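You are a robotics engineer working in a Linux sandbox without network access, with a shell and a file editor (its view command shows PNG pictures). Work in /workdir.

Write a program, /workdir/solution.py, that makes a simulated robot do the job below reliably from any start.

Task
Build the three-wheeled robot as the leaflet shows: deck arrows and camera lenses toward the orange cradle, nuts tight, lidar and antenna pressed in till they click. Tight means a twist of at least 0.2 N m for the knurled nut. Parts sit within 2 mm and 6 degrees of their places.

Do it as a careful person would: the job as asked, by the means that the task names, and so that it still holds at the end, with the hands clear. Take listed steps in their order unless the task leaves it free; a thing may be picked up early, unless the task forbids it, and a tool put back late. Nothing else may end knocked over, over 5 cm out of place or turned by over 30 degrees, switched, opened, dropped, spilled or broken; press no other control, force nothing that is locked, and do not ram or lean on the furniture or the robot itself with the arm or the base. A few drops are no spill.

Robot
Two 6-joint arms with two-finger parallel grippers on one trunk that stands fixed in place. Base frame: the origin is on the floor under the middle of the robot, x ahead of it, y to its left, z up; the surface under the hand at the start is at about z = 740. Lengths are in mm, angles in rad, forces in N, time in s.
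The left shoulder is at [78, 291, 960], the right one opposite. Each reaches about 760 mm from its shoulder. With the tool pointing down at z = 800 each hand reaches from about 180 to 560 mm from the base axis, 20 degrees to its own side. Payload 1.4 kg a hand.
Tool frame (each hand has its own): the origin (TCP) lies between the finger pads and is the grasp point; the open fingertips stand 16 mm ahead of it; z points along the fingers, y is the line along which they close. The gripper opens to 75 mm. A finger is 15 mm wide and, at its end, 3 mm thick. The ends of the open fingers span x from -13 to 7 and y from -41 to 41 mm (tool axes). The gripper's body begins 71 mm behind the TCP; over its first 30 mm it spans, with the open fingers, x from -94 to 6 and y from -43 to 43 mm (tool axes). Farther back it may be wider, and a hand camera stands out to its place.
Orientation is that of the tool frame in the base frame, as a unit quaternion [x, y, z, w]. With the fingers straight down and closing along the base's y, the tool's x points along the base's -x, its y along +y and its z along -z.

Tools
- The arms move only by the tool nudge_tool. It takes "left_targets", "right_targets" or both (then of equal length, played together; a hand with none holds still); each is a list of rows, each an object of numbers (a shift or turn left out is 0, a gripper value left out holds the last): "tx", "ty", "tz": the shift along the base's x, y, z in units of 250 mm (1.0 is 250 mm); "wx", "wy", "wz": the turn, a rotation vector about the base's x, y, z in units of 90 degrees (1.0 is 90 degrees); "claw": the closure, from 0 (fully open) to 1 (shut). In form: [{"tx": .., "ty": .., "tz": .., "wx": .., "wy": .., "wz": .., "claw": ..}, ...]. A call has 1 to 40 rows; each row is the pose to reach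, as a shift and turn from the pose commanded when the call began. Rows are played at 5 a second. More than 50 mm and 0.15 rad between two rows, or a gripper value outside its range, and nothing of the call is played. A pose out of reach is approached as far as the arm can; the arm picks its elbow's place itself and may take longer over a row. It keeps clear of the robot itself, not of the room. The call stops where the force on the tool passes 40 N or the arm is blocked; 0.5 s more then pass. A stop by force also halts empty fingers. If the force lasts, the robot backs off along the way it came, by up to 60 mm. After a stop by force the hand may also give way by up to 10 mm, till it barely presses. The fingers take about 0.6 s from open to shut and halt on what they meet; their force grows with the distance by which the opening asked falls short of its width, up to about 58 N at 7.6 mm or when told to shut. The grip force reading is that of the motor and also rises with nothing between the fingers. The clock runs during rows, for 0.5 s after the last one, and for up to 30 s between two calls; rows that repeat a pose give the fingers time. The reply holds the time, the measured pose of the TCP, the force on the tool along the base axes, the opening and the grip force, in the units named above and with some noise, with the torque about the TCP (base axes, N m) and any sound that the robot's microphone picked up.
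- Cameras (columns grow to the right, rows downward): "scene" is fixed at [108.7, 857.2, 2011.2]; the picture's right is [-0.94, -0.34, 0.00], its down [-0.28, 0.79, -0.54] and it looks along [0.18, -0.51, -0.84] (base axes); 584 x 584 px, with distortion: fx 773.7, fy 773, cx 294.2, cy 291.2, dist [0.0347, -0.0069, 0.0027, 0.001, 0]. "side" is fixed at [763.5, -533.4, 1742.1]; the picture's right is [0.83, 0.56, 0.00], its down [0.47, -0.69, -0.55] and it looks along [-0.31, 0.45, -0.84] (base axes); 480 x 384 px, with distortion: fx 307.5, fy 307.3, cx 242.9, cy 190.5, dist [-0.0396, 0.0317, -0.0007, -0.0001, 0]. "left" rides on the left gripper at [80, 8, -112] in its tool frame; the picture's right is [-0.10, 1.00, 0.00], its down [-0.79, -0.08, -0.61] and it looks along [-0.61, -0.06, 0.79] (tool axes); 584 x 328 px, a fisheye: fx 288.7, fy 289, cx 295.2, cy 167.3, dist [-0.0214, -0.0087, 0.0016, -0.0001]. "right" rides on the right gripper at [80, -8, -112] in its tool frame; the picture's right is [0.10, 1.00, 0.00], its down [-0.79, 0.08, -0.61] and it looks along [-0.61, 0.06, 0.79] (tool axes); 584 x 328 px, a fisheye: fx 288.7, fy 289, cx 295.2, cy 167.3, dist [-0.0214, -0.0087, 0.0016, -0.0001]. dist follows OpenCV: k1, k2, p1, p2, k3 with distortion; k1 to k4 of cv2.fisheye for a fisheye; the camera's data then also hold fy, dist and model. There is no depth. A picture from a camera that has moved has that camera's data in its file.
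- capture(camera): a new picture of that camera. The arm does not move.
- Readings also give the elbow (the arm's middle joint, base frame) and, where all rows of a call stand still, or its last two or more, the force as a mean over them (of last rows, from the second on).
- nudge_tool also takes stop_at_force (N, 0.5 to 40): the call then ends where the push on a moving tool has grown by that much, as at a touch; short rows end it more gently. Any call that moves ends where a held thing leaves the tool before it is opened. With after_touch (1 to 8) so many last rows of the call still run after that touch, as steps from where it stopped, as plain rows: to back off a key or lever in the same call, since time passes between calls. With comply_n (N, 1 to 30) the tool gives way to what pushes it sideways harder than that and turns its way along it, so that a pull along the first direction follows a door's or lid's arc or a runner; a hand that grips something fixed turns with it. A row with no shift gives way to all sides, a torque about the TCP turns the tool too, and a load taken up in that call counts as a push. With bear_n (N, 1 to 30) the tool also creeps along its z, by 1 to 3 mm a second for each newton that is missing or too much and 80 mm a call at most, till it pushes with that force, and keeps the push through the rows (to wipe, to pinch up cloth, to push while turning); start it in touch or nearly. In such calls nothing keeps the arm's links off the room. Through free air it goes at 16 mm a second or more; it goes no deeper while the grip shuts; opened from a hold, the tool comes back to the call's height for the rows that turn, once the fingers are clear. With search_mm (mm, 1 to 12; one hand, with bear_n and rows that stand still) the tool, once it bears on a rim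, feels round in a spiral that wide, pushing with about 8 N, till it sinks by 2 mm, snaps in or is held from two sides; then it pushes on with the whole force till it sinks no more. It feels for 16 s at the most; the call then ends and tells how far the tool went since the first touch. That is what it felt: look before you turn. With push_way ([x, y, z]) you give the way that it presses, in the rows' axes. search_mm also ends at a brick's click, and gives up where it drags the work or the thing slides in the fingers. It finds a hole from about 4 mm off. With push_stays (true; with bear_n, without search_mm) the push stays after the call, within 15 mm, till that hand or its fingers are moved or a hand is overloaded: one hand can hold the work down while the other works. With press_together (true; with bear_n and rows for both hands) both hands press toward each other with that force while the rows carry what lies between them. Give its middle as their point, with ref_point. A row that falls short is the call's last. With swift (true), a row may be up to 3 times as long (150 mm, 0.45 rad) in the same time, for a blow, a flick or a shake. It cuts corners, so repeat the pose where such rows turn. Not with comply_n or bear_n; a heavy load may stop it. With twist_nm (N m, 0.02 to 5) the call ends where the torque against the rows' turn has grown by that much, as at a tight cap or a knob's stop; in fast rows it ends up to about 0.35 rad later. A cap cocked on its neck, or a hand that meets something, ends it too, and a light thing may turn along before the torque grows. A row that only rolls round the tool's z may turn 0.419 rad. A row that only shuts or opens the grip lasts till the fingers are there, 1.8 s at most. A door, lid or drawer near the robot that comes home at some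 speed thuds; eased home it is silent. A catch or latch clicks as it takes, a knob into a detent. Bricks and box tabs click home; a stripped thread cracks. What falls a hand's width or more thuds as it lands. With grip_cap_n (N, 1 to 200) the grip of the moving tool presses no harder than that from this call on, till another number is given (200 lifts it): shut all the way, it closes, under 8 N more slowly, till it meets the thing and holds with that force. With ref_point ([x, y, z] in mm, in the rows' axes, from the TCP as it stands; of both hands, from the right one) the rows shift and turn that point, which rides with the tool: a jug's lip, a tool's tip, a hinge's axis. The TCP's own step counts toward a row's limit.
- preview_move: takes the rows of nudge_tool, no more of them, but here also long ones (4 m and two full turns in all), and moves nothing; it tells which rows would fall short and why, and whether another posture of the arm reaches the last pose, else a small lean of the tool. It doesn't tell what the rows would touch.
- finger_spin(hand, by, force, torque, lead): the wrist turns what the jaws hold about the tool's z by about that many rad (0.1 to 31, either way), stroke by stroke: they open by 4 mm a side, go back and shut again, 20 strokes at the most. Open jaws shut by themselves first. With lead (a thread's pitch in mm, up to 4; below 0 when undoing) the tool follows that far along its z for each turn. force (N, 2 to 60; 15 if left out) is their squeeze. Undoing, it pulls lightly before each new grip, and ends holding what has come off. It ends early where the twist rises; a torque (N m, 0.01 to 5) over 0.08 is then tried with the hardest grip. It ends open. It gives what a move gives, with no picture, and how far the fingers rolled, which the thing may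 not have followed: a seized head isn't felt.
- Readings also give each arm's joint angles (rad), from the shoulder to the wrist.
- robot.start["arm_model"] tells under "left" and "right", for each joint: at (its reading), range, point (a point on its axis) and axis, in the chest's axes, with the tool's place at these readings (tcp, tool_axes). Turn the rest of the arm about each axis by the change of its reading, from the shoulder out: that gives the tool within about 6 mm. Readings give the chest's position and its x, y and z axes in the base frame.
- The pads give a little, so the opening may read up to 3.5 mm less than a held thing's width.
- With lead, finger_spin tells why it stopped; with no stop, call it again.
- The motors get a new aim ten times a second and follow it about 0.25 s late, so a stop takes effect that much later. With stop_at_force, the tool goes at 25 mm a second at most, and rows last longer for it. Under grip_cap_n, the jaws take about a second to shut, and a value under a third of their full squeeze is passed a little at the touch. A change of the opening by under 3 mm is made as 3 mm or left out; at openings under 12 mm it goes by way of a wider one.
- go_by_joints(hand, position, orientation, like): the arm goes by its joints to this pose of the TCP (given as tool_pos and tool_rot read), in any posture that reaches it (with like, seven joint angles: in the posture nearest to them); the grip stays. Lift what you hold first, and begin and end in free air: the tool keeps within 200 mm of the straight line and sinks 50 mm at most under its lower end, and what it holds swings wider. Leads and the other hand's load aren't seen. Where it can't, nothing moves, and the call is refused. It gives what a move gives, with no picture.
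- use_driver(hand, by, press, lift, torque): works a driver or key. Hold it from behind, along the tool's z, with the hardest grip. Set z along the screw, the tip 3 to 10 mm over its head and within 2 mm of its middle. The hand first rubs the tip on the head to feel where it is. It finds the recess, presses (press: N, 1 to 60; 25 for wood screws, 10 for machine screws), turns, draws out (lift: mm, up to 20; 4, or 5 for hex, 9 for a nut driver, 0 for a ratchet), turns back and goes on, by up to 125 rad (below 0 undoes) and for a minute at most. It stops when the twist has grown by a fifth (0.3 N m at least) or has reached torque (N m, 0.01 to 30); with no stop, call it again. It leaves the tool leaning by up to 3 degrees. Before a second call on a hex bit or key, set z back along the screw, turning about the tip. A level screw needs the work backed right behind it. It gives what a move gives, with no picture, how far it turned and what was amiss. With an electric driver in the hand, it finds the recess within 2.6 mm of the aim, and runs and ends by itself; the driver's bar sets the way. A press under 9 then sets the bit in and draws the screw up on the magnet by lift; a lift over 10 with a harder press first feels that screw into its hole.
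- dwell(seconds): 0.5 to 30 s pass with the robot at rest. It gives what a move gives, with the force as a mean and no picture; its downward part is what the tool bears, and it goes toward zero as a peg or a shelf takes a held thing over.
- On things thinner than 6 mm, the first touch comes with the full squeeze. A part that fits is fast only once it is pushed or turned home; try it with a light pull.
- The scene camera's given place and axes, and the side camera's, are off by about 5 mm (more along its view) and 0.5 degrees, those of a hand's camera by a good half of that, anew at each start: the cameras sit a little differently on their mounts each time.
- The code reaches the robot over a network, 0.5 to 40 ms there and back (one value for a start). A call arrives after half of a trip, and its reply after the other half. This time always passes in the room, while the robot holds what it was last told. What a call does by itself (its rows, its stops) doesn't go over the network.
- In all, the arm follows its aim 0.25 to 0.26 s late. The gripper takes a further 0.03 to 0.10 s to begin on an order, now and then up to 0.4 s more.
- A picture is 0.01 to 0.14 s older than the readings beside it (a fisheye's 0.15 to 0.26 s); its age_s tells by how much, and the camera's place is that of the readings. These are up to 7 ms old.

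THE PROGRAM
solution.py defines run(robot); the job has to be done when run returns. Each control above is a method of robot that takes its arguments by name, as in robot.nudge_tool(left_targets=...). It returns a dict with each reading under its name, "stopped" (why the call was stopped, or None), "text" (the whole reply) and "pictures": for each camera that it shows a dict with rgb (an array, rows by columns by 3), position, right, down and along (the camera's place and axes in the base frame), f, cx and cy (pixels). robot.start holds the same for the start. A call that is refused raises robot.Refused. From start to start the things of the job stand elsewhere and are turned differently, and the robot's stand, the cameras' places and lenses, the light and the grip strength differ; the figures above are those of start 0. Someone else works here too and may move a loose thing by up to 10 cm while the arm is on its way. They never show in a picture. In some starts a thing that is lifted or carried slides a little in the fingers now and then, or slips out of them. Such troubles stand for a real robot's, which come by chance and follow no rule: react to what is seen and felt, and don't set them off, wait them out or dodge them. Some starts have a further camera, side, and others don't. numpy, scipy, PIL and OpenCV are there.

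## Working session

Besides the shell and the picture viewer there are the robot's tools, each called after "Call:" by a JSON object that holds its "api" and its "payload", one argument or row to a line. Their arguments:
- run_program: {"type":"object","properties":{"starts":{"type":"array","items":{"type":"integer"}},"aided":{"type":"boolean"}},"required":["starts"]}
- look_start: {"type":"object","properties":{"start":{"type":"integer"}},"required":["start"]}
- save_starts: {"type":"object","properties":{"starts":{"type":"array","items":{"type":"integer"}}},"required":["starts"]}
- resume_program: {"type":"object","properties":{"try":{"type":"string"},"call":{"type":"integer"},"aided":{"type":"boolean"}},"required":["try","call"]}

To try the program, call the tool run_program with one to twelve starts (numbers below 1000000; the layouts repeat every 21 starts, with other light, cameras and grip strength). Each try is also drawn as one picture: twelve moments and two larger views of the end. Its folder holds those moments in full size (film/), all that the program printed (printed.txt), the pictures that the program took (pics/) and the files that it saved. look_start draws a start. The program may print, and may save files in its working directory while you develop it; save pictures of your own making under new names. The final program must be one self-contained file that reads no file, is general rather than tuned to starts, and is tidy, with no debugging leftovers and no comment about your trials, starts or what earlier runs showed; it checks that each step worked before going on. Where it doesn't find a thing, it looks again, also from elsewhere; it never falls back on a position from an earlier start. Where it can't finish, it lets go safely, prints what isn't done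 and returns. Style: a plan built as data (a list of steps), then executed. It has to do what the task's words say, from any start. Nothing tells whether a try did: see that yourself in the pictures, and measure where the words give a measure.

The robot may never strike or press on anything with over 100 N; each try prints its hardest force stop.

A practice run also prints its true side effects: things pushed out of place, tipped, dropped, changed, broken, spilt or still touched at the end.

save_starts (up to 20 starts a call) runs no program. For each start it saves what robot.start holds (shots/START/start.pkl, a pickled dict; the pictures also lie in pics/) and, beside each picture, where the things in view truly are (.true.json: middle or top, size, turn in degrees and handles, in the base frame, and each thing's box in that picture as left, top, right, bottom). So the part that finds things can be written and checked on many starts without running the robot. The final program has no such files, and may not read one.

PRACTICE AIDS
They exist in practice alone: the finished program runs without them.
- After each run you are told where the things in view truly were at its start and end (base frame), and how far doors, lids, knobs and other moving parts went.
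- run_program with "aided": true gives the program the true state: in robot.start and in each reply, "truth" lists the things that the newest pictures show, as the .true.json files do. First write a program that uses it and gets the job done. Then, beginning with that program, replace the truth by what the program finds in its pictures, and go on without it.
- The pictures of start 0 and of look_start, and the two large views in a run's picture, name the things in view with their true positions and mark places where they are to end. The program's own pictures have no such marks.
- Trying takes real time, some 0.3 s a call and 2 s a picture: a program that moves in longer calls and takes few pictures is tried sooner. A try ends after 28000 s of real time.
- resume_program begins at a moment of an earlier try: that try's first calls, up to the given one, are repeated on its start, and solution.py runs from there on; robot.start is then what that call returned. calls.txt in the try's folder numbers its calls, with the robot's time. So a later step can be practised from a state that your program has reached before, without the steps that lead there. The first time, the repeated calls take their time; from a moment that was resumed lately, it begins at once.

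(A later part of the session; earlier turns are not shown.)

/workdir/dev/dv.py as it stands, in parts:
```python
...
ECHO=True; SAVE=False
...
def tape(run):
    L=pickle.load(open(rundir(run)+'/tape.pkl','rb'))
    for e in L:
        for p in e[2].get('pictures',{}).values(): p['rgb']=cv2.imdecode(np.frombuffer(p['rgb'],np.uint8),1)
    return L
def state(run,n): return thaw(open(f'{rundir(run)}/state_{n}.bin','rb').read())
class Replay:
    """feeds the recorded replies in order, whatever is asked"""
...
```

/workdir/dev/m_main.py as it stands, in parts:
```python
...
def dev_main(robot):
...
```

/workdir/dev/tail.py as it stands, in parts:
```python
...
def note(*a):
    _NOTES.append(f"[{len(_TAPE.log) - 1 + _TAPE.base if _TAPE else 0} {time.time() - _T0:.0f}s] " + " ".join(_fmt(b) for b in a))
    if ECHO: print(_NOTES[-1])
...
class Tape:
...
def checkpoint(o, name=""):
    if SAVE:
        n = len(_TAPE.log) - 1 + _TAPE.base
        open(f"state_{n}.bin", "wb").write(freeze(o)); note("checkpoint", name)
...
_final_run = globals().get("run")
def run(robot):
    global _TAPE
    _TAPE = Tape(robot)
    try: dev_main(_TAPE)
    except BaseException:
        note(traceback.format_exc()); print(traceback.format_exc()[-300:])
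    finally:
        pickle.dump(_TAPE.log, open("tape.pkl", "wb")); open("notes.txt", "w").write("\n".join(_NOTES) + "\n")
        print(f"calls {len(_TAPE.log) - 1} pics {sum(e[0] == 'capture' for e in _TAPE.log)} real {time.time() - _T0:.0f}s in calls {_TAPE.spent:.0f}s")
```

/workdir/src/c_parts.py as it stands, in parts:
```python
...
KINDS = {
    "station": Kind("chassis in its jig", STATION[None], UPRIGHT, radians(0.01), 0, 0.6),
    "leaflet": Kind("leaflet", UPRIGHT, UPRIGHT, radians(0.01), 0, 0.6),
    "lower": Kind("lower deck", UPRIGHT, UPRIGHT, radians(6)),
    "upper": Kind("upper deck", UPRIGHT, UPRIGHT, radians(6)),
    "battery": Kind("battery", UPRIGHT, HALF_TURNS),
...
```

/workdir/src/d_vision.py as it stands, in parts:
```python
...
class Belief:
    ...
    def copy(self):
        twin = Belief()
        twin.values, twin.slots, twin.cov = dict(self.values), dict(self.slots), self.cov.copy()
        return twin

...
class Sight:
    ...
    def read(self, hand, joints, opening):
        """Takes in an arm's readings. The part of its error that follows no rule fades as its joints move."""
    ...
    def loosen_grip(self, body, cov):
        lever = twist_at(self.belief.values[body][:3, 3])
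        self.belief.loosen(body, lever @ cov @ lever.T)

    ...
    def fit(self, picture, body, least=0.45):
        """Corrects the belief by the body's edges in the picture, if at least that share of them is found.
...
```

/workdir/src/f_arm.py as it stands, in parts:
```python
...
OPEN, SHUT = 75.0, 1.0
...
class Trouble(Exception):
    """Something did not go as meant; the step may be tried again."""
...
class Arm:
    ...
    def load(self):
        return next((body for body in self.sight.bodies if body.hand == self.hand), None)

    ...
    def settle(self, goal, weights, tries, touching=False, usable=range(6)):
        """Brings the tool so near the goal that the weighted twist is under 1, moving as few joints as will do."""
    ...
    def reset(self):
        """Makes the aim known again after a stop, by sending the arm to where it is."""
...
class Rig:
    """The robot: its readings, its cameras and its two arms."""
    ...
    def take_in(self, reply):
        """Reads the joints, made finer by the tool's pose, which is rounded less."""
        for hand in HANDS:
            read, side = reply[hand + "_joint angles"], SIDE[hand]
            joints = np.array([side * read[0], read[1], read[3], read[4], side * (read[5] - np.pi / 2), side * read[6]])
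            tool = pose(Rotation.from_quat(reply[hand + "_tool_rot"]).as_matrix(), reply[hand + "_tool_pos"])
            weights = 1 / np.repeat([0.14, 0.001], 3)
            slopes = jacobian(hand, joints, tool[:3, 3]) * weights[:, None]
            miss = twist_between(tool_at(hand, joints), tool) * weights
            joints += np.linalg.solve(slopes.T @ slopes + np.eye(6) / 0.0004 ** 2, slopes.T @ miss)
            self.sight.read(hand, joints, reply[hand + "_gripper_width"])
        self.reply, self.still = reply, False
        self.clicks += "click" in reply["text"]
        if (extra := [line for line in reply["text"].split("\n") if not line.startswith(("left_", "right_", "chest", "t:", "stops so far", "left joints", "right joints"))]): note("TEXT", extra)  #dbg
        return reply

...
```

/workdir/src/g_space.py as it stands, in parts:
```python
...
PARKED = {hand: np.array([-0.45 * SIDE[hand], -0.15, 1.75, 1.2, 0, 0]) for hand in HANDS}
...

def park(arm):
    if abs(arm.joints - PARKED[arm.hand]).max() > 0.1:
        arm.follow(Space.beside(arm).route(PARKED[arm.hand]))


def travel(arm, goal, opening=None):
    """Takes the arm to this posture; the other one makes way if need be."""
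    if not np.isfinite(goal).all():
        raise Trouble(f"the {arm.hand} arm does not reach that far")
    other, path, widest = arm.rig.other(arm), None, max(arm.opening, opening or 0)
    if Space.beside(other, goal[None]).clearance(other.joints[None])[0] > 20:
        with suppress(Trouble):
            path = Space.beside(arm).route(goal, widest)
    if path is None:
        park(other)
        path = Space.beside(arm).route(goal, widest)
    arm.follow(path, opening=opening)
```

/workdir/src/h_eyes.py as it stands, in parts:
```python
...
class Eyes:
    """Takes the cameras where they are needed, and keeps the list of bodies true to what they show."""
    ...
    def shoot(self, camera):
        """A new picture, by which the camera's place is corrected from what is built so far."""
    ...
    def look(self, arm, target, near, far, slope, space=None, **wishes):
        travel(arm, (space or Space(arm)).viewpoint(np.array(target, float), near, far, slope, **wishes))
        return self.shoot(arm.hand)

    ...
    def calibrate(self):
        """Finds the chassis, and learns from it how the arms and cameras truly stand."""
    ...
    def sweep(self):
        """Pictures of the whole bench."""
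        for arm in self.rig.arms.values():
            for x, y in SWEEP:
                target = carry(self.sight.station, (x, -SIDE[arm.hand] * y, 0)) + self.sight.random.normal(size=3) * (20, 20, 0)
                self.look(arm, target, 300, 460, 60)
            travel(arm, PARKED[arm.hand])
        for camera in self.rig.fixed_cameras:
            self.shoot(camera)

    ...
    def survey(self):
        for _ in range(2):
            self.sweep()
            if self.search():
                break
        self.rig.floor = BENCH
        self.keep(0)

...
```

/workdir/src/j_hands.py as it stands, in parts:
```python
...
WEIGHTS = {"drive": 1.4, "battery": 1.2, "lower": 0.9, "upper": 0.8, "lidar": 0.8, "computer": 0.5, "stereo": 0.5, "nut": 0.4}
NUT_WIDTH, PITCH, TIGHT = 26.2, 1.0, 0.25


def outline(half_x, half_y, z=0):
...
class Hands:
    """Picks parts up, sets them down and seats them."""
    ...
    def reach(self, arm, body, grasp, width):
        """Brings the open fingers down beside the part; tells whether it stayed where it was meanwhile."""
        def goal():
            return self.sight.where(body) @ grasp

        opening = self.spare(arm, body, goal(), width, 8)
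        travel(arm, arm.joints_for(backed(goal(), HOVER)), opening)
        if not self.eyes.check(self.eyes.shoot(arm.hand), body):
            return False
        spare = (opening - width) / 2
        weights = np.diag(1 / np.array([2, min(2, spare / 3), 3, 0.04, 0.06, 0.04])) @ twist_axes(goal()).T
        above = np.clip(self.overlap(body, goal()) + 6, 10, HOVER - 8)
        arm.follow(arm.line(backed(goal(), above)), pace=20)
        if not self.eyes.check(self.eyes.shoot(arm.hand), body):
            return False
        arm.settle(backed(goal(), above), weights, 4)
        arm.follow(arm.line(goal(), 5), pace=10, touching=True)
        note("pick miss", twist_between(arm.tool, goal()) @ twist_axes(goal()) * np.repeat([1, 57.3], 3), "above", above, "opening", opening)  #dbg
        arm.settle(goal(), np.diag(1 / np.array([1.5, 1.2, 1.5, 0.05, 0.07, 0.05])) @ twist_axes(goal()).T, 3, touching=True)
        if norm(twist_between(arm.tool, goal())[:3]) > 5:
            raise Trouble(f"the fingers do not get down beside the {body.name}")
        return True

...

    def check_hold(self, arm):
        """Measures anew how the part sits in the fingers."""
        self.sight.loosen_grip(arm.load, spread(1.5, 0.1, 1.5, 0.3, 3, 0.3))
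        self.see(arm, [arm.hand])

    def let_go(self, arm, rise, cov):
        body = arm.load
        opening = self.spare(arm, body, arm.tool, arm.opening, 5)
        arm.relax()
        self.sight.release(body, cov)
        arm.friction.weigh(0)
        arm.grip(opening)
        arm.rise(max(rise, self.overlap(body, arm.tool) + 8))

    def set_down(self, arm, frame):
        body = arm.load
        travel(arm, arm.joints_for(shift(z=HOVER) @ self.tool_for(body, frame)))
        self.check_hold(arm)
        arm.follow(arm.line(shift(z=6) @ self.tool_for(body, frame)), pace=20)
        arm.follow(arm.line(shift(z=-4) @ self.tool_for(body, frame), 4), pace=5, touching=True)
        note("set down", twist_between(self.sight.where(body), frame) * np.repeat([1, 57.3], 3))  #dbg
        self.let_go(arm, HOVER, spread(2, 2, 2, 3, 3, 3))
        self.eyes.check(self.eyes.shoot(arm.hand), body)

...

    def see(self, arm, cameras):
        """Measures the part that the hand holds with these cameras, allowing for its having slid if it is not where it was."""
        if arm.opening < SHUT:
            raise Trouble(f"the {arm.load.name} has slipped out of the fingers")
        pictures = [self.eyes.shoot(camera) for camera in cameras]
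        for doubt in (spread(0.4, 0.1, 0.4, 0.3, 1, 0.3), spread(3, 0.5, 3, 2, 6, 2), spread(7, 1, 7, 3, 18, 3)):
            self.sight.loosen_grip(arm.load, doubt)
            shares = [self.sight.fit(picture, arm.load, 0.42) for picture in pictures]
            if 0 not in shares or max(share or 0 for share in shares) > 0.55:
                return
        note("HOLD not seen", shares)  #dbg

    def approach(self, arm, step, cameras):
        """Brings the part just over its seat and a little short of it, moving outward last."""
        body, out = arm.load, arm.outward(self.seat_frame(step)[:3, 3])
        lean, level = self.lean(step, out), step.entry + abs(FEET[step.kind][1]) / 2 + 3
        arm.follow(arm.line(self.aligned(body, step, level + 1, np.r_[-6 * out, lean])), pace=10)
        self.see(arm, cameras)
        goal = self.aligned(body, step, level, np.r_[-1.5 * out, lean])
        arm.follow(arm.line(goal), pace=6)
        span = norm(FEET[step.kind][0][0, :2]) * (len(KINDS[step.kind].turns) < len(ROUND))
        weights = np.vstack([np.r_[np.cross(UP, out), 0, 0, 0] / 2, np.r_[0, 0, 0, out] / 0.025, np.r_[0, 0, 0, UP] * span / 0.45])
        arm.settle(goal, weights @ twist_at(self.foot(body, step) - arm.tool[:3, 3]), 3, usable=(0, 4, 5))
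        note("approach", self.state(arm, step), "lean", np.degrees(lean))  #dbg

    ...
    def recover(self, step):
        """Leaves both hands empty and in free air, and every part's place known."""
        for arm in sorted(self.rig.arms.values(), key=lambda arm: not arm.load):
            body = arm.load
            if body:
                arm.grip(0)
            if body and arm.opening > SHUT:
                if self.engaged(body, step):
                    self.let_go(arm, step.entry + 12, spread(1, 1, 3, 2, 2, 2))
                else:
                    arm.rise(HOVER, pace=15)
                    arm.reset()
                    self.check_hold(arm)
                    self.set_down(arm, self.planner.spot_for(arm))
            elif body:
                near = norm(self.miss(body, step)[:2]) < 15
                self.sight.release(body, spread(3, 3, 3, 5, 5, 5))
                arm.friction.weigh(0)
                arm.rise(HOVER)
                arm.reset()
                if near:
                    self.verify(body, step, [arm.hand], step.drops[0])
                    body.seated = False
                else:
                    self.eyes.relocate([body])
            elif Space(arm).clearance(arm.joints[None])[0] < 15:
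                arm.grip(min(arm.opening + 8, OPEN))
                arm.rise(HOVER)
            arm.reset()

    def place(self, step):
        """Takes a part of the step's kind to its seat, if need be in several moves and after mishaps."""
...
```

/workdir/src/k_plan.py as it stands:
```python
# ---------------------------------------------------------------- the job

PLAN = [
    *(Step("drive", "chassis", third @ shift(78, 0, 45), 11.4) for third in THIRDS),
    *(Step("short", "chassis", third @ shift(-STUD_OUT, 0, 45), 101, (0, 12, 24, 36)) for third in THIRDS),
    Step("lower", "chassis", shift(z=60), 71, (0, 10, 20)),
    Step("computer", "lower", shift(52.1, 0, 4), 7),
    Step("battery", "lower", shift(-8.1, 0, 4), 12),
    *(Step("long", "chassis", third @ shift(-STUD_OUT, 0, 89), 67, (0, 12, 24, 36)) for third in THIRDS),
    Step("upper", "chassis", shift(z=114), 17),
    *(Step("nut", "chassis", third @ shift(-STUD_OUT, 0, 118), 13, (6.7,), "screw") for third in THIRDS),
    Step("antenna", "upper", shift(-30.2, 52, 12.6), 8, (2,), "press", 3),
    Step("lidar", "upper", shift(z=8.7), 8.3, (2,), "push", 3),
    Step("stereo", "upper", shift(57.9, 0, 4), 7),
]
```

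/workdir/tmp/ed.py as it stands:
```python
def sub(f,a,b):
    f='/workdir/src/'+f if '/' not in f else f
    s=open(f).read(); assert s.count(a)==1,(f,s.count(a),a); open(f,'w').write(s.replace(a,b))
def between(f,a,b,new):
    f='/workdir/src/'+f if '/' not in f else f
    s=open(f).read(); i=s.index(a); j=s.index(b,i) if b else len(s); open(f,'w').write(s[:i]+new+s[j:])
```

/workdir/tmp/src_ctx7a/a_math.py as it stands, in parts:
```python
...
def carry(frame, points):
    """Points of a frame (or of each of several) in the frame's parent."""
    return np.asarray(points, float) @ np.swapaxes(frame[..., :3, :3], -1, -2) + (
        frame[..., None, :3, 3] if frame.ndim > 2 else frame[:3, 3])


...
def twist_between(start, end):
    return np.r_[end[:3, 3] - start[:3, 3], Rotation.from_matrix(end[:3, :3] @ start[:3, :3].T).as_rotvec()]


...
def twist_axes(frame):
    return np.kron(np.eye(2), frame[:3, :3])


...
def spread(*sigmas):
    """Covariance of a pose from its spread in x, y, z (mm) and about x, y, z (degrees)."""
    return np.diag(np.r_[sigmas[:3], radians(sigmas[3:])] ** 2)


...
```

```bash
cd /workdir && cat tmp/ed.py && cp -r src tmp/src_ctx8a && python - <<'E'
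exec(open('tmp/ed.py').read())
between('j_hands.py','    def see(self, arm, cameras):','    def approach(self','''    def see(self, arm, cameras):
        """Measures the part that the hand holds with these cameras; it has slid only if that fits clearly better."""
        if arm.opening < SHUT:
            raise Trouble(f"the {arm.load.name} has slipped out of the fingers")
        sight, body, pictures, trials = self.sight, arm.load, [self.eyes.shoot(camera) for camera in cameras], []
        prior = sight.belief
        for doubt, order in itertools.product(SLIDES, itertools.permutations(pictures)):
            sight.belief = prior.copy()
            sight.loosen_grip(body, doubt)
            shares = [sight.fit(picture, body, 0.42) for picture in order]
            slid = norm(carry(sight.belief.values[body] - prior.values[body], body.shape.corners), axis=1).mean()
            trials.append((np.mean([max(share, 0.3) for share in shares if share is not None] or [1]) - min(slid / 35, 0.25), sight.belief))
            note("  see", shares, slid, trials[-1][0])  #dbg
            if trials[-1][0] > 0.75 + 0.1 * (len(cameras) == 1):
                break
        sight.belief = max(trials, key=lambda trial: trial[0])[1]

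''')
between('j_hands.py','    def check_hold(self, arm):','    def let_go(self','')
s=open('src/j_hands.py').read().replace('self.check_hold(arm)','self.see(arm, [arm.hand])')
s=s.replace('''NUT_WIDTH, PITCH, TIGHT = 26.2, 1.0, 0.25
''','''NUT_WIDTH, PITCH, TIGHT = 26.2, 1.0, 0.25
SLIDES = spread(0.5, 0.1, 0.5, 0.3, 1.2, 0.3), spread(2.5, 0.3, 2.5, 1.5, 5, 1.5), spread(7, 1, 7, 3, 18, 3)
''')
open('src/j_hands.py','w').write(s)
E
cat src/a_math.py | sed -n 1,75p
```

```text
def sub(f,a,b):
    f='/workdir/src/'+f if '/' not in f else f
    s=open(f).read(); assert s.count(a)==1,(f,s.count(a),a); open(f,'w').write(s.replace(a,b))
def between(f,a,b,new):
    f='/workdir/src/'+f if '/' not in f else f
    s=open(f).read(); i=s.index(a); j=s.index(b,i) if b else len(s); open(f,'w').write(s[:i]+new+s[j:])
"""Builds the three-wheeled robot of the leaflet with two soft arms.

Every part has a model of convex solids. Fitting these models to the edges in the pictures tells where
the parts are and, in the same filter, how far the arms truly are from their readings. A planner picks
hand and grasp so that both the pick and the seat can be reached, by way of the bench where need be.
PLAN lists the leaflet's steps; each is checked by eye and by feel before the next one begins.
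Lengths are in mm, angles in rad unless a name or a call says degrees.
"""
import itertools
from contextlib import suppress
from dataclasses import dataclass

import cv2
import numpy as np
from numpy import radians
from numpy.lib.stride_tricks import sliding_window_view
from numpy.linalg import norm
from scipy.spatial import ConvexHull
from scipy.spatial.distance import cdist
from scipy.spatial.transform import Rotation

BENCH = 740.0
UP = np.array([0.0, 0.0, 1.0])
HANDS = ("left", "right")


# ---------------------------------------------------------------- poses

def pose(rotation=np.eye(3), at=(0, 0, 0)):
    rotation, at = np.asarray(rotation, float), np.asarray(at, float)
    out = np.zeros(np.broadcast_shapes(rotation.shape[:-2], at.shape[:-1]) + (4, 4))
    out[..., :3, :3], out[..., :3, 3], out[..., 3, 3] = rotation, at, 1
    return out


def turn(axis, angle):
    """The pose (or poses) turned about x, y or z."""
    angle = np.asarray(angle, float)
    i, j = {"x": (1, 2), "y": (2, 0), "z": (0, 1)}[axis]
    out = np.tile(np.eye(4), angle.shape + (1, 1))
    out[..., i, i] = out[..., j, j] = np.cos(angle)
    out[..., j, i], out[..., i, j] = np.sin(angle), -np.sin(angle)
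    return out


def shift(x=0.0, y=0.0, z=0.0):
    return pose(at=np.stack(np.broadcast_arrays(x, y, z), -1))


def inverse(frame):
    back = np.swapaxes(frame[..., :3, :3], -1, -2)
    return pose(back, -(back @ frame[..., :3, 3:])[..., 0])


def carry(frame, points):
    """Points of a frame (or of each of several) in the frame's parent."""
    return np.asarray(points, float) @ np.swapaxes(frame[..., :3, :3], -1, -2) + (
        frame[..., None, :3, 3] if frame.ndim > 2 else frame[:3, 3])


def spin(vector):
    return Rotation.from_rotvec(vector).as_matrix()


def twisted(frame, twist):
    """The frame shifted by twist[:3] and turned about its own origin by twist[3:], in its parent's axes."""
    return pose(spin(twist[..., 3:]) @ frame[:3, :3], frame[:3, 3] + twist[..., :3])


def twist_between(start, end):
    return np.r_[end[:3, 3] - start[:3, 3], Rotation.from_matrix(end[:3, :3] @ start[:3, :3].T).as_rotvec()]


def twist_at(offset):
    """Takes a twist to a point that lies at this offset from the twist's own."""
```

```bash
cd /workdir && ls runs/026_start14/ | head -20; cat > tmp/rp2.py <<'E'
exec(open('/workdir/dev/dv.py').read()); ECHO=False
L=tape(26); R=Replay(L,192-41,229-41); _TAPE=Tape(R); _TAPE.base=192
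eyes=state(26,192); eyes.rig.robot=_TAPE; hands=Hands(eyes)
try: hands.place(PLAN[18])
except Replay.End: pass
except AssertionError as e: print('diverged',e)
for n in _NOTES:
    if 'see' in n or 'stereo' in n or 'approach' in n: print(' '.join(n.split())[:200])
E
OMP_NUM_THREADS=1 python tmp/rp2.py | tail -32
```

```text
calls.txt
film
film.png
notes.txt
pics
printed.txt
solution.py
state_121.bin
state_192.bin
state_264.bin
state_397.bin
tape.pkl
[204 6s] fit right stereo 0.61 8 (3.76 411.18) moved [ 0.33 -2.31 -2.22 -0.72 -0.48 -0.39] sd [0.59 1.38 1.32 0.73 0.64 0.37]
[204 6s] found stereo [ 329.1 -308.28 738. ]
[207 6s] fit right stereo 0.80 178 (2.73 4591.09) moved [0.2 0.62 0.86 0.55 0.18 0.54] sd [0.47 0.59 0.43 0.62 0.6 0.3 ]
[207 6s] plan stereo direct 0.45 best 0.45 pick 0.28 seat 0.41
[210 7s] fit right stereo 0.91 94 (0.35 3615.83) moved [ 0.35 -0.12 -0.29 -0.17 -0.01 -0.01] sd [0.34 0.38 0.44 0.34 0.44 0.27]
[213 7s] fit right stereo 0.81 93 (0.16 4775.91) moved [ 0.18 -0.2 -0.06 -0.01 -0.04 0.13] sd [0.28 0.28 0.36 0.28 0.43 0.18]
[219 7s] fit right stereo 0.90 46 (-0.10 5523.35) moved [0.51 0.3 0.1 0.13 0.23 0.28] sd [0.97 1.77 1.33 2.31 1.57 1.53]
[219 7s] see (0.90) 0.56 0.89
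[222 8s] fit right stereo 0.63 47 (1.30 5574.18) moved [-0.14 0.53 1.54 0.37 0.06 -0.01] sd [0.79 0.85 1.09 1.23 1.39 0.6 ]
[222 8s] see (0.63) 1.55 0.59
[222 8s] fit right stereo 0.77 51 (1.05 5996.21) moved [ 1.1 3.89 5.35 4.37 -3.22 0.4 ] sd [1.15 3.63 2.69 5.01 2.03 1.59]
[222 8s] see (0.77) 6.09 0.59
[222 8s] fit right stereo 0.18 67 (1.80 5302.78) moved [ -1.4 -3.6 -6.97 -37.56 0.27 2.32] sd [ 2.05 11.73 7.09 17.99 3.34 3.05]
[222 8s] see (0.00) 0.00 0.30
[227 9s] fit right stereo 0.62 44 (0.98 5796.40) moved [-0.87 -2.36 0.59 -4.26 0.73 0.73] sd [0.57 1.73 1.17 2.71 1.01 0.54]
[227 9s] fit left stereo 0.72 111 (2.10 2099.54) moved [-0.34 -1.34 -4.79 -0.17 -0.38 0.32] sd [0.6 0.33 1. 0.39 0.88 0.39]
[227 9s] see (0.62 0.72) 4.69 0.54
[227 9s] fit left stereo 0.73 112 (2.05 2077.35) moved [-0.67 -4.07 -4.36 -5.17 0.23 0.48] sd [0.68 1.74 1.21 2.71 1.02 0.55]
[227 9s] fit right stereo 0.67 47 (0.98 5589.40) moved [-0.62 0.43 0.1 0.79 0.04 0.61] sd [0.38 0.29 0.34 0.47 0.56 0.44]
[227 9s] see (0.73 0.67) 4.75 0.57
[227 9s] fit right stereo 0.82 52 (1.06 6579.86) moved [ 1.51 6.97 -0.05 9.69 -3.67 0.12] sd [0.93 3.65 2.75 5.55 1.8 1.58]
[227 9s] fit left stereo 0.12 105 (-0.15 2002.57) moved [ 0.26 0.06 0.49 -0.2 -0.29 0.17] sd [0.67 0.28 1.05 0.43 0.99 0.5 ]
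[227 9s] see (0.82 0.00) 7.14 0.36
[227 9s] fit left stereo 0.74 114 (2.05 2075.09) moved [-0.24 -4.15 -4.41 -5.15 -0.48 0.62] sd [1. 3.66 2.77 5.55 1.8 1.59]
[227 9s] fit right stereo 0.65 50 (0.99 5557.07) moved [-0.43 0.48 0.11 0.78 -0.18 0.86] sd [0.49 0.4 0.38 0.7 0.67 1.18]
[227 9s] see (0.74 0.65) 5.24 0.54
[227 9s] fit right stereo 0.21 86 (1.30 6025.94) moved [ 0.47 5.71 -9.54 -43.55 -2.05 0.74] sd [ 1.86 10.56 7.25 18.12 3.25 3.18]
[227 10s] fit left stereo 0.74 108 (2.07 2070.89) moved [-0.25 -4.2 -4.4 -5.22 -0.54 0.38] sd [ 1.9 10.56 7.26 18.12 3.25 3.18]
[227 10s] see (0.00 0.74) 5.57 0.36
[227 10s] fit left stereo 0.72 111 (2.01 2076.75) moved [-0.32 -4.2 -4.36 -5.31 -0.43 0.5 ] sd [ 1.9 10.56 7.26 18.12 3.25 3.18]
[227 10s] fit right stereo 0.66 46 (0.99 5557.05) moved [-0.5 0.51 0.11 0.85 -0.09 0.76] sd [0.83 0.47 0.5 0.84 0.75 1.52]
[227 10s] see (0.72 0.66) 5.28 0.54
```

```bash
cd /workdir && python - <<'E'
exec(open('tmp/ed.py').read())
sub('f_arm.py','''self.clicks += "click" in reply["text"]''','''self.clicks += "snap" in reply["text"] or "click" in reply["text"]''')
sub('j_hands.py','''        arm.settle(goal(), np.diag(1 / np.array([1.5, 1.2, 1.5, 0.05, 0.07, 0.05])) @ twist_axes(goal()).T, 3, touching=True)
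        if norm(twist_between(arm.tool, goal())[:3]) > 5:''','''        arm.settle(goal(), np.diag(1 / np.array([2.5, 2.5, 2.2, 0.05, 0.07, 0.05])) @ twist_axes(goal()).T, 3, touching=True)
        if norm(twist_between(arm.tool, goal())[:3]) > 5.5:''')
sub('h_eyes.py','''                self.look(arm, target, 300, 460, 60)
            travel(arm, PARKED[arm.hand])''','''                with suppress(Trouble):
                    self.look(arm, target, 300, 460, 60)
            travel(arm, PARKED[arm.hand])''')
sub('g_space.py','''    other, path, widest = arm.rig.other(arm), None, max(arm.opening, opening or 0)
''','''    arm.reset()
    other, path, widest = arm.rig.other(arm), None, max(arm.opening, opening or 0)
''')
sub('g_space.py','''def park(arm):
''','''def park(arm):
    arm.reset()
''')
s=open('src/k_plan.py').read()
s+='''

def run(robot):
    hands, todo = Hands(Eyes(Rig(robot))), list(PLAN)
    try:
        hands.eyes.calibrate()
        hands.eyes.survey()
        checkpoint(hands.eyes, "surveyed")  #dbg
        while todo:
            note("=== STEP", len(PLAN) - len(todo), todo[0].kind)  #dbg
            hands.place(todo[0])
            todo.pop(0)
            checkpoint(hands.eyes)  #dbg
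    except (Trouble, robot.Refused) as trouble:
        print(f"Giving up: {trouble}.")
        with suppress(Trouble, robot.Refused):
            hands.recover(todo[0])
    for arm in hands.rig.arms.values():
        with suppress(Trouble, robot.Refused):
            park(arm)
    print("Not fitted: " + ", ".join(KINDS[step.kind].name for step in todo) if todo else "The robot is built.")
'''
open('src/k_plan.py','w').write(s)
open('dev/m_full.py','w').write('def dev_main(robot): _final_run(robot)\n')
E
python dev/build.py dev/m_full.py && cat src/e_search.py src/c_parts.py
```

```text
built 2500 lines
# ---------------------------------------------------------------- finding bodies

class Canvas:
    """A picture, with how well the bodies known so far explain each of its pixels."""

    def __init__(self, sight, picture, skip=None):
        self.picture, self.shades, self.skip = picture, shades(picture.tones), skip
        self.grid = np.stack(np.meshgrid(*(np.arange(0.5, n, 2) for n in picture.size)), -1)
        self.rays = picture.rays(self.grid)
        self.shown = picture.shows(self.grid)
        self.layers = np.dstack([self.shades, np.zeros(self.shades.shape[:2], np.float32)])
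        self.depth = np.zeros(self.shown.shape, np.float32)
        self.bench = np.zeros(self.shown.shape, bool)
        self.paint(sight)

    def paint(self, sight, body=None):
        """Works out what to expect, all over or round one body."""
        self.camera = sight.where(self.picture)
        low, high = np.zeros(2, int), np.array(self.shown.shape[::-1])
        if body:
            pixels = self.picture.pixels(carry(inverse(self.camera) @ sight.where(body), body.shape.edge_points)) / 2
            low, high = np.maximum(low, pixels.min(0).astype(int) - 4), np.minimum(high, pixels.max(0).astype(int) + 5)
        if (high <= low).any():
            return
        part, full = np.s_[low[1]:high[1], low[0]:high[0]], np.s_[2 * low[1]:2 * high[1], 2 * low[0]:2 * high[0]]
        rays = self.rays.reshape(*self.shown.shape, 3)[part]
        depth, material, normal = sight.cast(self.picture, rays.reshape(-1, 3), self.skip)
        depth, material = depth.reshape(rays.shape[:2]), material.reshape(rays.shape[:2])
        self.depth[part] = cv2.erode(depth.astype(np.float32), np.ones((3, 3))) * self.shown[part]
        self.bench[part] = ~np.isin(material, [MATERIAL[name] for name in ("unknown", "gripper", "paper")])
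        seen = self.shades[full]
        expected = np.dstack([shades(lit(material, normal[:, 2].reshape(depth.shape))), material]).astype(np.float32)
        expected = np.pad(expected.repeat(2, 0).repeat(2, 1), ((2, 2), (2, 2), (0, 0)), "edge")
        beside = [expected[i:i + seen.shape[0], j:j + seen.shape[1]] for i, j in ((2, 2), (0, 0), (0, 4), (4, 0), (4, 4))]
        best = explained(seen, beside[0][..., :3], beside[0][..., 3].astype(int))
        for other in beside[1:]:
            differs = abs(other - beside[0]).max(2) > 0.1
            best[differs] = np.maximum(best[differs], explained(seen[differs], other[differs, :3], other[differs, 3].astype(int)))
        self.layers[full + (3,)] = best

    def clues(self, material):
        """Rays (in the base frame) of the pixels that look like this material and are not explained, with weights."""
        layers = self.layers[:2 * self.shown.shape[0]:2, :2 * self.shown.shape[1]:2]
        best = np.max([likeness(layers[..., :3], shades(lit(material, np.array(upness))), material) for upness in (0.0, 1.0)], 0)
        gain = np.clip(best - layers[..., 3] - 1, 0, 3) * (self.bench & (self.depth > 60))
        index = np.flatnonzero(gain)
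        return self.rays[index] @ self.camera[:3, :3].T, gain.ravel()[index] * self.depth.ravel()[index] / self.picture.focal[0]

    def gains(self, shape, frames, count):
        """For each pose of the shape, the gain in log likelihood over the pixels that it would cover, and their number.

        The fewer points of its skin are used, the rougher the poses are taken to be, and the less a mismatch costs.
        """
        relative = (inverse(self.camera) @ frames).astype(np.float32)
        out = np.zeros((2, len(frames)))
        middles = relative[:, :3, :3] @ shape.middle + relative[:, :3, 3]
        reach = 1.3 * shape.radius * self.picture.focal[0] / norm(middles, axis=1)
        near = np.flatnonzero(self.picture.shows(self.picture.pixels(middles), -reach[:, None], False))
        if len(near):
            turned = np.swapaxes(relative[near, :3, :3], 1, 2)
            points = shape.skin[:count].astype(np.float32) @ turned + relative[near, None, :3, 3]
            depth, pixels = norm(points, axis=2), self.picture.pixels(points)
            facing = -(shape.skin_normals[:count].astype(np.float32) @ turned * points).sum(2) / depth
            free = cv2.remap(self.depth, *np.moveaxis(pixels / 2 - 0.25, 2, 0).astype(np.float32), cv2.INTER_NEAREST)
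            area = np.maximum(facing, 0) * (free > depth - 12) * (self.picture.focal[0] / np.maximum(depth, 250)) ** 2
            area *= shape.skin_areas(count)
            seen, material = sample(self.layers, pixels), shape.skin_materials[:count]
            expected = shades(lit(material, frames[near, 2, :3] @ shape.skin_normals[:count].T))
            gain = np.clip(likeness(seen[..., :3], expected, material) - seen[..., 3], -min(4, count / 40), 6)
            out[:, near] = (gain * area).sum(1), area.sum(1)
        return out

    def align(self, sight, body, cov):
        """The twist, of those that this covariance allows, that best lays the body on its colours."""
        frame, root, random = sight.where(body), np.linalg.cholesky(cov), sight.random

        def merit(crowd):
            gain, area = self.gains(body.shape, twisted(frame, crowd @ root.T), 250)
            return gain - 0.02 * np.median(area) * (crowd ** 2).sum(1)

        crowd = random.normal(size=(500, 6)) * random.uniform(0.5, 1.6, (500, 1))
        crowd = crowd[np.argsort(-merit(crowd))[:60]]
        for _ in range(24):
            a, b, c = (random.permutation(crowd) for _ in range(3))
            crowd = np.vstack([crowd, a + random.uniform(0.2, 0.9, (60, 1)) * (b - c)])
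            crowd = crowd[np.argsort(-merit(crowd))[:60]]
        return root @ crowd[0]


class Search:
    """Looks for bodies in several pictures at once, by trying poses against the colours that are still unexplained."""

    def __init__(self, sight, pictures):
        self.sight, self.random = sight, sight.random
        self.canvases = [Canvas(sight, picture) for picture in pictures]

    def merit(self, kind, frames, count):
        """Gain of each pose, in which a tilt or a place above the bench counts a little against it, and gain per pixel."""
        gain, area = sum(canvas.gains(SHAPES[kind], frames, count) for canvas in self.canvases)
        lift = self.lift(kind, frames)
        tilt = np.arccos(np.clip(frames[:, 2, :3] @ KINDS[kind].stances[:, 2, :3].T, -1, 1)).min(1)
        doubt = 0.02 * np.minimum(lift, 4) + 0.002 * lift + 0.05 * (tilt / KINDS[kind].tilts) ** 2
        inside = self.sight.on_bench(frames[:, :3, 3], -30)
        return np.where(inside, gain - np.minimum(abs(gain), 10000) * doubt, -np.inf), gain / np.maximum(area, 1)

    @staticmethod
    def lift(kind, frames):
        return (frames[:, 2, :3] @ SHAPES[kind].corners.T).min(1) + frames[:, 2, 3] - BENCH

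    def guesses(self, kind, material, count, stances):
        """Poses that put a point of this material on an unexplained pixel of its colour."""
        shape = SHAPES[kind]
        clues = [canvas.clues(material) for canvas in self.canvases]
        weights = np.concatenate([weight for _, weight in clues]).astype(float)
        if not len(weights):
            return np.zeros((0, 4, 4))
        pick = self.random.choice(len(weights), count, p=weights / weights.sum())
        ways = np.vstack([way for way, _ in clues])[pick]
        origins = np.repeat([canvas.camera[:3, 3] for canvas in self.canvases], [len(way) for way, _ in clues], 0)[pick]
        frames = turn("z", KINDS[kind].swing * self.random.uniform(-1, 1, count)) @ self.random.choice(stances, count)
        raised = self.random.exponential(8 if len(stances) < 4 else 30, count) * (self.random.random(count) < 0.3)
        frames[:, 2, 3] = KINDS[kind].raised * raised - self.lift(kind, frames)
        choices = self.random.choice(np.flatnonzero(shape.skin_materials == material), (count, 4))
        facing = np.einsum("nij,nkj,ni->nk", frames[:, :3, :3], shape.skin_normals[choices], ways)
        points = np.einsum("nij,nj->ni", frames[:, :3, :3], shape.skin[choices[np.arange(count), facing.argmin(1)]])
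        run = (frames[:, 2, 3] + points[:, 2] - origins[:, 2]) / np.minimum(ways[:, 2], -0.05)
        frames[:, :2, 3] = (origins + ways * run[:, None] - points)[:, :2]
        return frames

    def shaken(self, kind, frames, size, count):
        """So many poses near each of these, the first being the pose itself."""
        shape, known = SHAPES[kind], KINDS[kind]
        sigma = np.array([shape.radius, shape.radius, 25 * known.raised, 5 * known.tilts, 5 * known.tilts, 1.5]) * size
        twists = self.random.normal(size=(len(frames), count, 6)) * sigma * (self.random.random((len(frames), count, 6)) < 0.6)
        twists[:, 0] = 0
        twists, frames = twists.reshape(-1, 6), frames.repeat(count, 0)
        out = self.turned(kind, frames, spin(twists[:, 3:]))
        out[:, :3, 3] += twists[:, :3]
        lift = self.lift(kind, out)
        out[:, 2, 3] -= np.where((lift < 0) | (self.random.random(len(out)) < 0.2) & twists.any(1), lift, 0)
        return out

    @staticmethod
    def turned(kind, frames, rotations):
        middle = SHAPES[kind].middle
        turned = rotations @ frames[..., :3, :3]
        return pose(turned, frames[..., :3, 3] + (frames[..., :3, :3] - turned) @ middle)

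    def refined(self, kind, frames, rounds):
        for keep, size, count in rounds:
            tried = self.shaken(kind, frames[:keep], size, 28)
            merit = self.merit(kind, tried, count)[0].reshape(-1, 28)
            frames = tried.reshape(-1, 28, 4, 4)[np.arange(len(merit)), merit.argmax(1)][np.argsort(-merit.max(1))]
        return frames

    def distinct(self, kind, frames, apart, angle, count):
        """The first few of these poses that differ from all before them in place or, turns that don't matter aside, in angle."""
        chosen = frames[:1]
        for frame in frames[1:]:
            likeness = np.einsum("nij,kij->nk", chosen[:, :3, :3], (frame @ KINDS[kind].turns)[:, :3, :3]).max(1)
            near = norm(chosen[:, :3, 3] - frame[:3, 3], axis=1) < apart
            if len(chosen) < count and not (near & (likeness > 1 + 2 * np.cos(angle))).any():
                chosen = np.concatenate([chosen, frame[None]])
        return chosen

    def candidates(self, kind, tumbled=False, barred=()):
        """The likeliest few poses of one more body of this kind, each with its gain in all and per pixel."""
        known, radius = KINDS[kind], SHAPES[kind].radius
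        stances, areas = np.concatenate([known.stances, TUMBLES]) if tumbled else known.stances, SHAPES[kind].material_areas
        materials = np.flatnonzero((areas > 0.08 * areas.max()) & (np.arange(len(areas)) != MATERIAL["unknown"]))
        frames = np.concatenate([self.guesses(kind, material, 1400 // len(materials), stances) for material in materials])
        for place in barred:
            frames = frames[norm(frames[:, :3, 3] - place, axis=1) > 1.5 * radius]
        if not len(frames):
            return []
        frames = self.distinct(kind, frames[np.argsort(-self.merit(kind, frames, 48)[0])[:300]], radius, 0.9, 18)
        frames = self.refined(kind, frames, [(18, 0.25, 64), (14, 0.15, 96)])
        frames = self.refined(kind, self.distinct(kind, frames, radius / 2, 0.4, 6), [(6, 0.1, 128), (6, 0.05, 200)])
        if len(known.turns) < len(ROUND):
            turns, first = turn("z", np.linspace(-1, 1, 90) * known.swing), frames[0, :3, :3]
            around = np.concatenate([self.turned(kind, frames[:1], axes @ turns[:, :3, :3] @ axes.T) for axes in (np.eye(3), first)])
            around = around[np.argsort(-self.merit(kind, around, 400)[0])]
            frames = np.concatenate([frames[:4], self.distinct(kind, around, radius, 0.4, 4)])
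        frames = self.refined(kind, frames, [(8, 0.06, 300), (6, 0.04, 400)])
        frames = self.refined(kind, self.distinct(kind, frames, radius / 2, 0.4, 4), [(4, 0.025, 400), (4, 0.015, 400)])
        return [found for found in zip(frames, *self.merit(kind, frames, 700)) if found[1] > 40 and found[2] > 0.1]

    def fitted(self, kind, frame, most):
        """Adds a body and fits it to the pictures that show it best; gives it with the share of its edges that they show."""
        known, size = KINDS[kind], 2 + SHAPES[kind].radius / 40
        tilt = np.degrees(known.tilts)
        body = self.sight.add(kind, frame, spread(size, size, 0.1 + 3 * known.raised, tilt, tilt, 4))
        areas = np.array([canvas.gains(body.shape, frame[None], 100)[1, 0] for canvas in self.canvases])
        shares = [self.sight.fit(self.canvases[k].picture, body, 0.33) for k in np.argsort(-areas)[:most] if areas[k] > 15]
        shares = [share for share in shares if share is not None]
        return body, sum(shares) / (len(shares) + 0.2)

    def find(self, kind):
        """Adds the body of this kind whose colours and edges are likeliest to the belief; None if there is no likely one."""
        sight, barred = self.sight, []
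        for attempt in range(3):
            tried = []
            for frame, gain, per_pixel in self.candidates(kind, attempt == 1, barred if attempt == 2 else ()):
                before = sight.belief.copy()
                body, share = self.fitted(kind, frame, 4)
                tried.append((share + 0.1 * np.log(gain), share, sight.where(body)))
                note("  candidate", kind, frame[:3, 3], gain, per_pixel, share)  #dbg
                barred.append(frame[:3, 3])
                sight.forget(body)
                sight.belief = before
                if share > 0.66:
                    break
            _, share, frame = max(tried, key=lambda trial: trial[0], default=(0, 0, None))
            if share > 0.36:
                body, _ = self.fitted(kind, frame, 8)
                for canvas in self.canvases:
                    canvas.paint(sight, body)
                return body
        return None
# ---------------------------------------------------------------- the kit, the station and the hand

STUD_OUT, STUD_TOP = 66.0, 131.0
THIRDS = turn("z", np.arange(3) * 2 * np.pi / 3)
STATION = turn("z", np.pi)
LYING = turn("y", np.pi / 2)
BENCH_AREA = np.array([(-235, -620), (465, 615)])
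DECK_RACKS = np.array([(45, 235, 12), (45, -235, 12)])


def hexagon(far, near):
    half = (near - far / 2) / np.sin(np.pi / 3)
    return np.vstack(carry(THIRDS, [(far, -half, 0), (far, half, 0)]))[:, :2]


def cradle(material):
    return [box(xs, (side * inner, side * 22.2), (29.9, 41.3), material) for side in (-1, 1)
            for xs, inner in (((59.9, 96.2), 18.7), ((59.9, 63.3), 14.1), ((92.7, 96.2), 14.1))]


def rim(middle, half_x, half_y, top, material):
    """A rectangular frame on a deck, given by its inner half sizes."""
    wall = 2.25
    x0, x1, y = middle - half_x, middle + half_x, half_y + wall
    return [box(xs, ys, (3.5, top), material) for xs, ys in (
        ((x0 - wall, x0), (-y, y)), ((x1, x1 + wall), (-y, y)),
        ((x0 - wall, x1 + wall), (half_y, y)), ((x0 - wall, x1 + wall), (-y, -half_y)))]


def deck(material, arrows):
    solids = [cylinder(86.05, 0, 3.5, material, sides=72),
              *threefold([cylinder(3.25, 1, 3.55, "hole", (-STUD_OUT, 0), sides=12)])]
    for x, y in arrows:
        solids += [prism([(x, y - 13.2), (x, y + 13.2), (x + 15.6, y)], 1, 3.6, "orange"),
                   box((x - 10.3, x), (y - 4.8, y + 4.8), (1, 3.6), "orange")]
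    return solids


def spacer(half, material):
    return [cylinder(7, -half, half, material), cylinder(3.05, -half - 0.05, half + 0.05, "hole", sides=12)]


# Sections of a finger: z, x from, x to, gap to the pad's plane, thickness at the front and at the back.
FINGER = np.array([(14.3, -4.6, 6.6, 0, 2.7, 2), (-12.4, -28.9, 6.6, 0.35, 7.5, 3), (-40, -60, 7.1, 2.1, 18.4, 7)])


def finger(side):
    sections = [[(front, side * gap, z), (front, side * thick, z), (back, side * gap, z), (back, side * thin, z)]
                for z, back, front, gap, thick, thin in FINGER]
    return [(np.array(a + b), "gripper") for a, b in zip(sections, sections[1:])]


def racks():
    """The racks on the bench, from the middle of the jig, in which the chassis' orange cradle points along -x."""
    solids = [box((-158, -121), (165, 385), (0, 16), "fixture"), box((-188, -163), (-406, -135), (0, 6), "fixture"),
              box((-20, 110), (-408, -372), (0, 14.5), "fixture"), box((-25, 115), (-418, -360), (0, 4), "fixture")]
    solids += [box((-5, 95), (y - 5, y + 5), (0, 12), "fixture") for y in (-280, -190, 190, 280)]
    solids += [cylinder(2.5, 6, 20, "steel", (-175, -155 - 46 * k), sides=8) for k in range(6)]
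    return solids


CHASSIS = [prism(hexagon(96.7, 80), 25.9, 29.9, "plate"), *cradle("orange"), *threefold(cradle("black"))[6:],
           *threefold([cylinder(2.85, 29.9, 130.6, "steel", (-STUD_OUT, 0), sides=16)])]
JIG = [prism(hexagon(92.7, 75.8), 0, 25.9, "wood"),
       *threefold([box((-89.8, -81), (-14.75, 14.75), (26.4, 33.4), "dark"), box((-89.8, -75.8), (-14.75, 14.75), (0, 26.4), "wood")])]
SOLIDS = {
    "station": CHASSIS + JIG,
    "chassis": CHASSIS,
    "jig": JIG,
    "racks": racks(),
    "trunk": [box((-80, 167), (-433, 433), (798, 861), "unknown"), box((-80, 110), (-300, 300), (0, 798), "unknown"),
              cylinder(32, 861, 1900, "unknown", (-48, 0), sides=8),
              *(cylinder(46, 861, 985, "unknown", arm_base(hand)[:2], sides=8) for hand in HANDS)],
    "leaflet": [box((0, 192), (-210, 210), (0, 3), "paper"),
                *moved(turn("y", radians(29.5)), [box((0, 3), (-210, 210), (1, 303), "paper")]),
                (np.array([(x, y, z) for x, z in ((6, 3), (190, 3), (125, 210)) for y in (-140, 140)], float), "unknown")],
    "drive": [box((-13.55, 13.55), (-17.55, 17.55), (-14.45, 14.45), "alloy"),
              *moved(LYING, [cylinder(11.9, -43.7, -13.55, "steel"), cylinder(11.9, -51.5, -43.7, "black"),
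                             cylinder(25.6, 19, 39.5, "rubber"), cylinder(19, 19, 40, "blue")])],
    "short": spacer(15, "ink"),
    "long": spacer(25, "red"),
    "lower": [*deck("teal", [(-12.8, -62.2), (-12.8, 62.2)]), *rim(-8.1, 18.95, 36.95, 16, "rim"),
              *rim(52.1, 17.95, 28.95, 11, "rim")],
    "upper": [*deck("white", [(-27.5, -50.1)]), *rim(57.9, 12.9, 33.9, 11, "black"),
              cylinder(18.5, 3.5, 17, "black", sides=32), cylinder(10.1, 3.5, 17.05, "hole"),
              cylinder(7.5, 3.5, 12.6, "brass", (-30.2, 52)), cylinder(3.6, 3.5, 12.65, "hole", (-30.2, 52), sides=12)],
    "nut": [cylinder(13.1, 6.3, 17, "brass"), cylinder(5.9, 0, 6.3, "brass"), cylinder(2.8, -0.05, 17.05, "hole", sides=12)],
    "battery": [box((-17.65, 17.65), (-35.5, 35.5), (0, 30), "yellow"), box((-12, 12), (-25, 25), (1, 30.1), "label")],
    "computer": [box((-16.5, 16.5), (-27.6, 27.6), (0, 16.7), "purple"), box((-12.9, 12.9), (-22.5, 22.5), (16.7, 22), "fins")],
    "stereo": [box((-11.3, 11.3), (-32.3, 32.3), (0, 27.95), "case"), box((-11.25, 11.25), (-32.25, 32.25), (1, 28), "fixture"),
               box((0, 11.4), (-30, 30), (10.9, 25.5), "black")],
    "lidar": [cylinder(9.1, 0, 8.3, "black"), cylinder(24.65, 8.3, 22.3, "dark", sides=32),
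              cylinder(23.1, 22.3, 43.35, "black", sides=32), cylinder(23.05, 23, 43.4, "dark", sides=32)],
    "antenna": [cylinder(3.2, -8, 0, "brass", sides=12), cylinder(6.2, 0, 24.4, "black", sides=16),
                cylinder(4.6, 24.4, 78, "black", top_radius=3.6, sides=16)],
    "finger+": finger(1),
    "finger-": finger(-1),
    "palm": [box((-98, 10), (-66, 66), (-75, -38), "unknown"), cylinder(33, -260, -75, "unknown", (-44, 0), sides=8),
             box((-20, 68), (-12, 12), (-122, -106), "unknown")],
}
SHAPES = {kind: Shape(solids) for kind, solids in SOLIDS.items()}

UPRIGHT = np.eye(4)[None]
TUMBLES = np.concatenate([turn("x", radians([90, 180, 270])), turn("y", radians([90, 270]))])
ROUND = turn("z", np.arange(24) * np.pi / 12)
HALF_TURNS = turn("z", np.array([0, np.pi]))
ROUND_BOTH_WAYS = np.concatenate([ROUND, ROUND @ turn("x", np.pi)])


@dataclass
class Kind:
    """What the bodies of one shape have in common."""
    name: str
    stances: np.ndarray
    turns: np.ndarray
    tilts: float = radians(2)
    raised: float = 1.0
    swing: float = np.pi


KINDS = {
    "station": Kind("chassis in its jig", STATION[None], UPRIGHT, radians(0.01), 0, 0.6),
    "leaflet": Kind("leaflet", UPRIGHT, UPRIGHT, radians(0.01), 0, 0.6),
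    "lower": Kind("lower deck", UPRIGHT, UPRIGHT, radians(6)),
    "upper": Kind("upper deck", UPRIGHT, UPRIGHT, radians(6)),
    "battery": Kind("battery", UPRIGHT, HALF_TURNS),
    "computer": Kind("computer", UPRIGHT, HALF_TURNS),
    "drive": Kind("drive unit", turn("y", radians([-11.3, 0])), UPRIGHT, radians(12)),
    "lidar": Kind("lidar", UPRIGHT, ROUND),
    "antenna": Kind("antenna", np.array([np.eye(4), turn("y", radians(91))]), ROUND),
    "long": Kind("long spacer", np.array([np.eye(4), LYING]), ROUND_BOTH_WAYS, radians(6)),
    "nut": Kind("nut", UPRIGHT, ROUND),
    "stereo": Kind("stereo camera", UPRIGHT, UPRIGHT),
    "short": Kind("short spacer", np.array([np.eye(4), LYING]), ROUND_BOTH_WAYS, radians(6)),
}


def finger_balls():
    """Balls (x, y, z, radius) that fill the finger on the side of +y, its pad at y = 0."""
    balls = []
    for z in (14.5, 11, 7, 3, -2, -8, -15, -23, -32, -42, -52):
        back = np.interp(-z, (-16, 12.4, 40, 52), (-5, -29, -60, -96))
        radius = np.interp(-z, (-16, 12.4, 40, 52), (1.5, 3.7, 9.2, 12))
        count = int((7 - back - 2 * radius) / max(4, 1.5 * radius)) + 2
        balls += [(x, radius, z, radius) for x in np.linspace(back + radius, 7 - radius, count)]
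    return np.array(balls)


FINGER_BALLS = finger_balls()
PALM_BALLS = np.array([(x, y, -66, 12) for x in np.linspace(-85, -2, 6) for y in np.linspace(-32, 32, 5)]
                      + [(x, y, -88, 14) for x in np.linspace(-80, -8, 4) for y in (-29, 0, 29)]
                      + [(-44, 0, z, 31) for z in (-110, -135, -165)] + [(x, 0, -114, 7) for x in range(0, 70, 12)])


def hand_balls(hand, opening):
    """Balls that fill a hand, in its tool frame. They swell away from the tips, where the hand's place is less sure."""
    one = FINGER_BALLS + (0, opening / 2, 0, 0)
    balls = np.vstack([one, one * (1, -1, 1, 1), PALM_BALLS, (82, -8 * SIDE[hand], -115, 16)])
    balls[:, 3] += 0.025 * np.maximum(np.hypot(balls[:, 0], balls[:, 2]) - 30, 0)
    return balls


def link_balls(hand, joints):
    """Balls along the wrist and the arm, in the base frame."""
    frames = arm_frames(hand, joints)
    along = [(3, [(-62, 0, 74, 33), (0, 0, 30, 38), (0, 0, 0, 42)]),
             (2, [(-60 * min(1, 3 * u), 0, 245 * u, 45) for u in (0, 0.2, 0.4, 0.6, 0.8)]),
             (1, [(0, 0, 264 * u, 48) for u in (0.55, 0.78)])]
    return np.concatenate([placed(frames[link], np.array(balls, float)) for link, balls in along], -2)


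def placed(frame, balls):
    middles = carry(frame, balls[:, :3])
    return np.concatenate([middles, np.broadcast_to(balls[:, 3:], middles.shape[:-1] + (1,))], -1)
```

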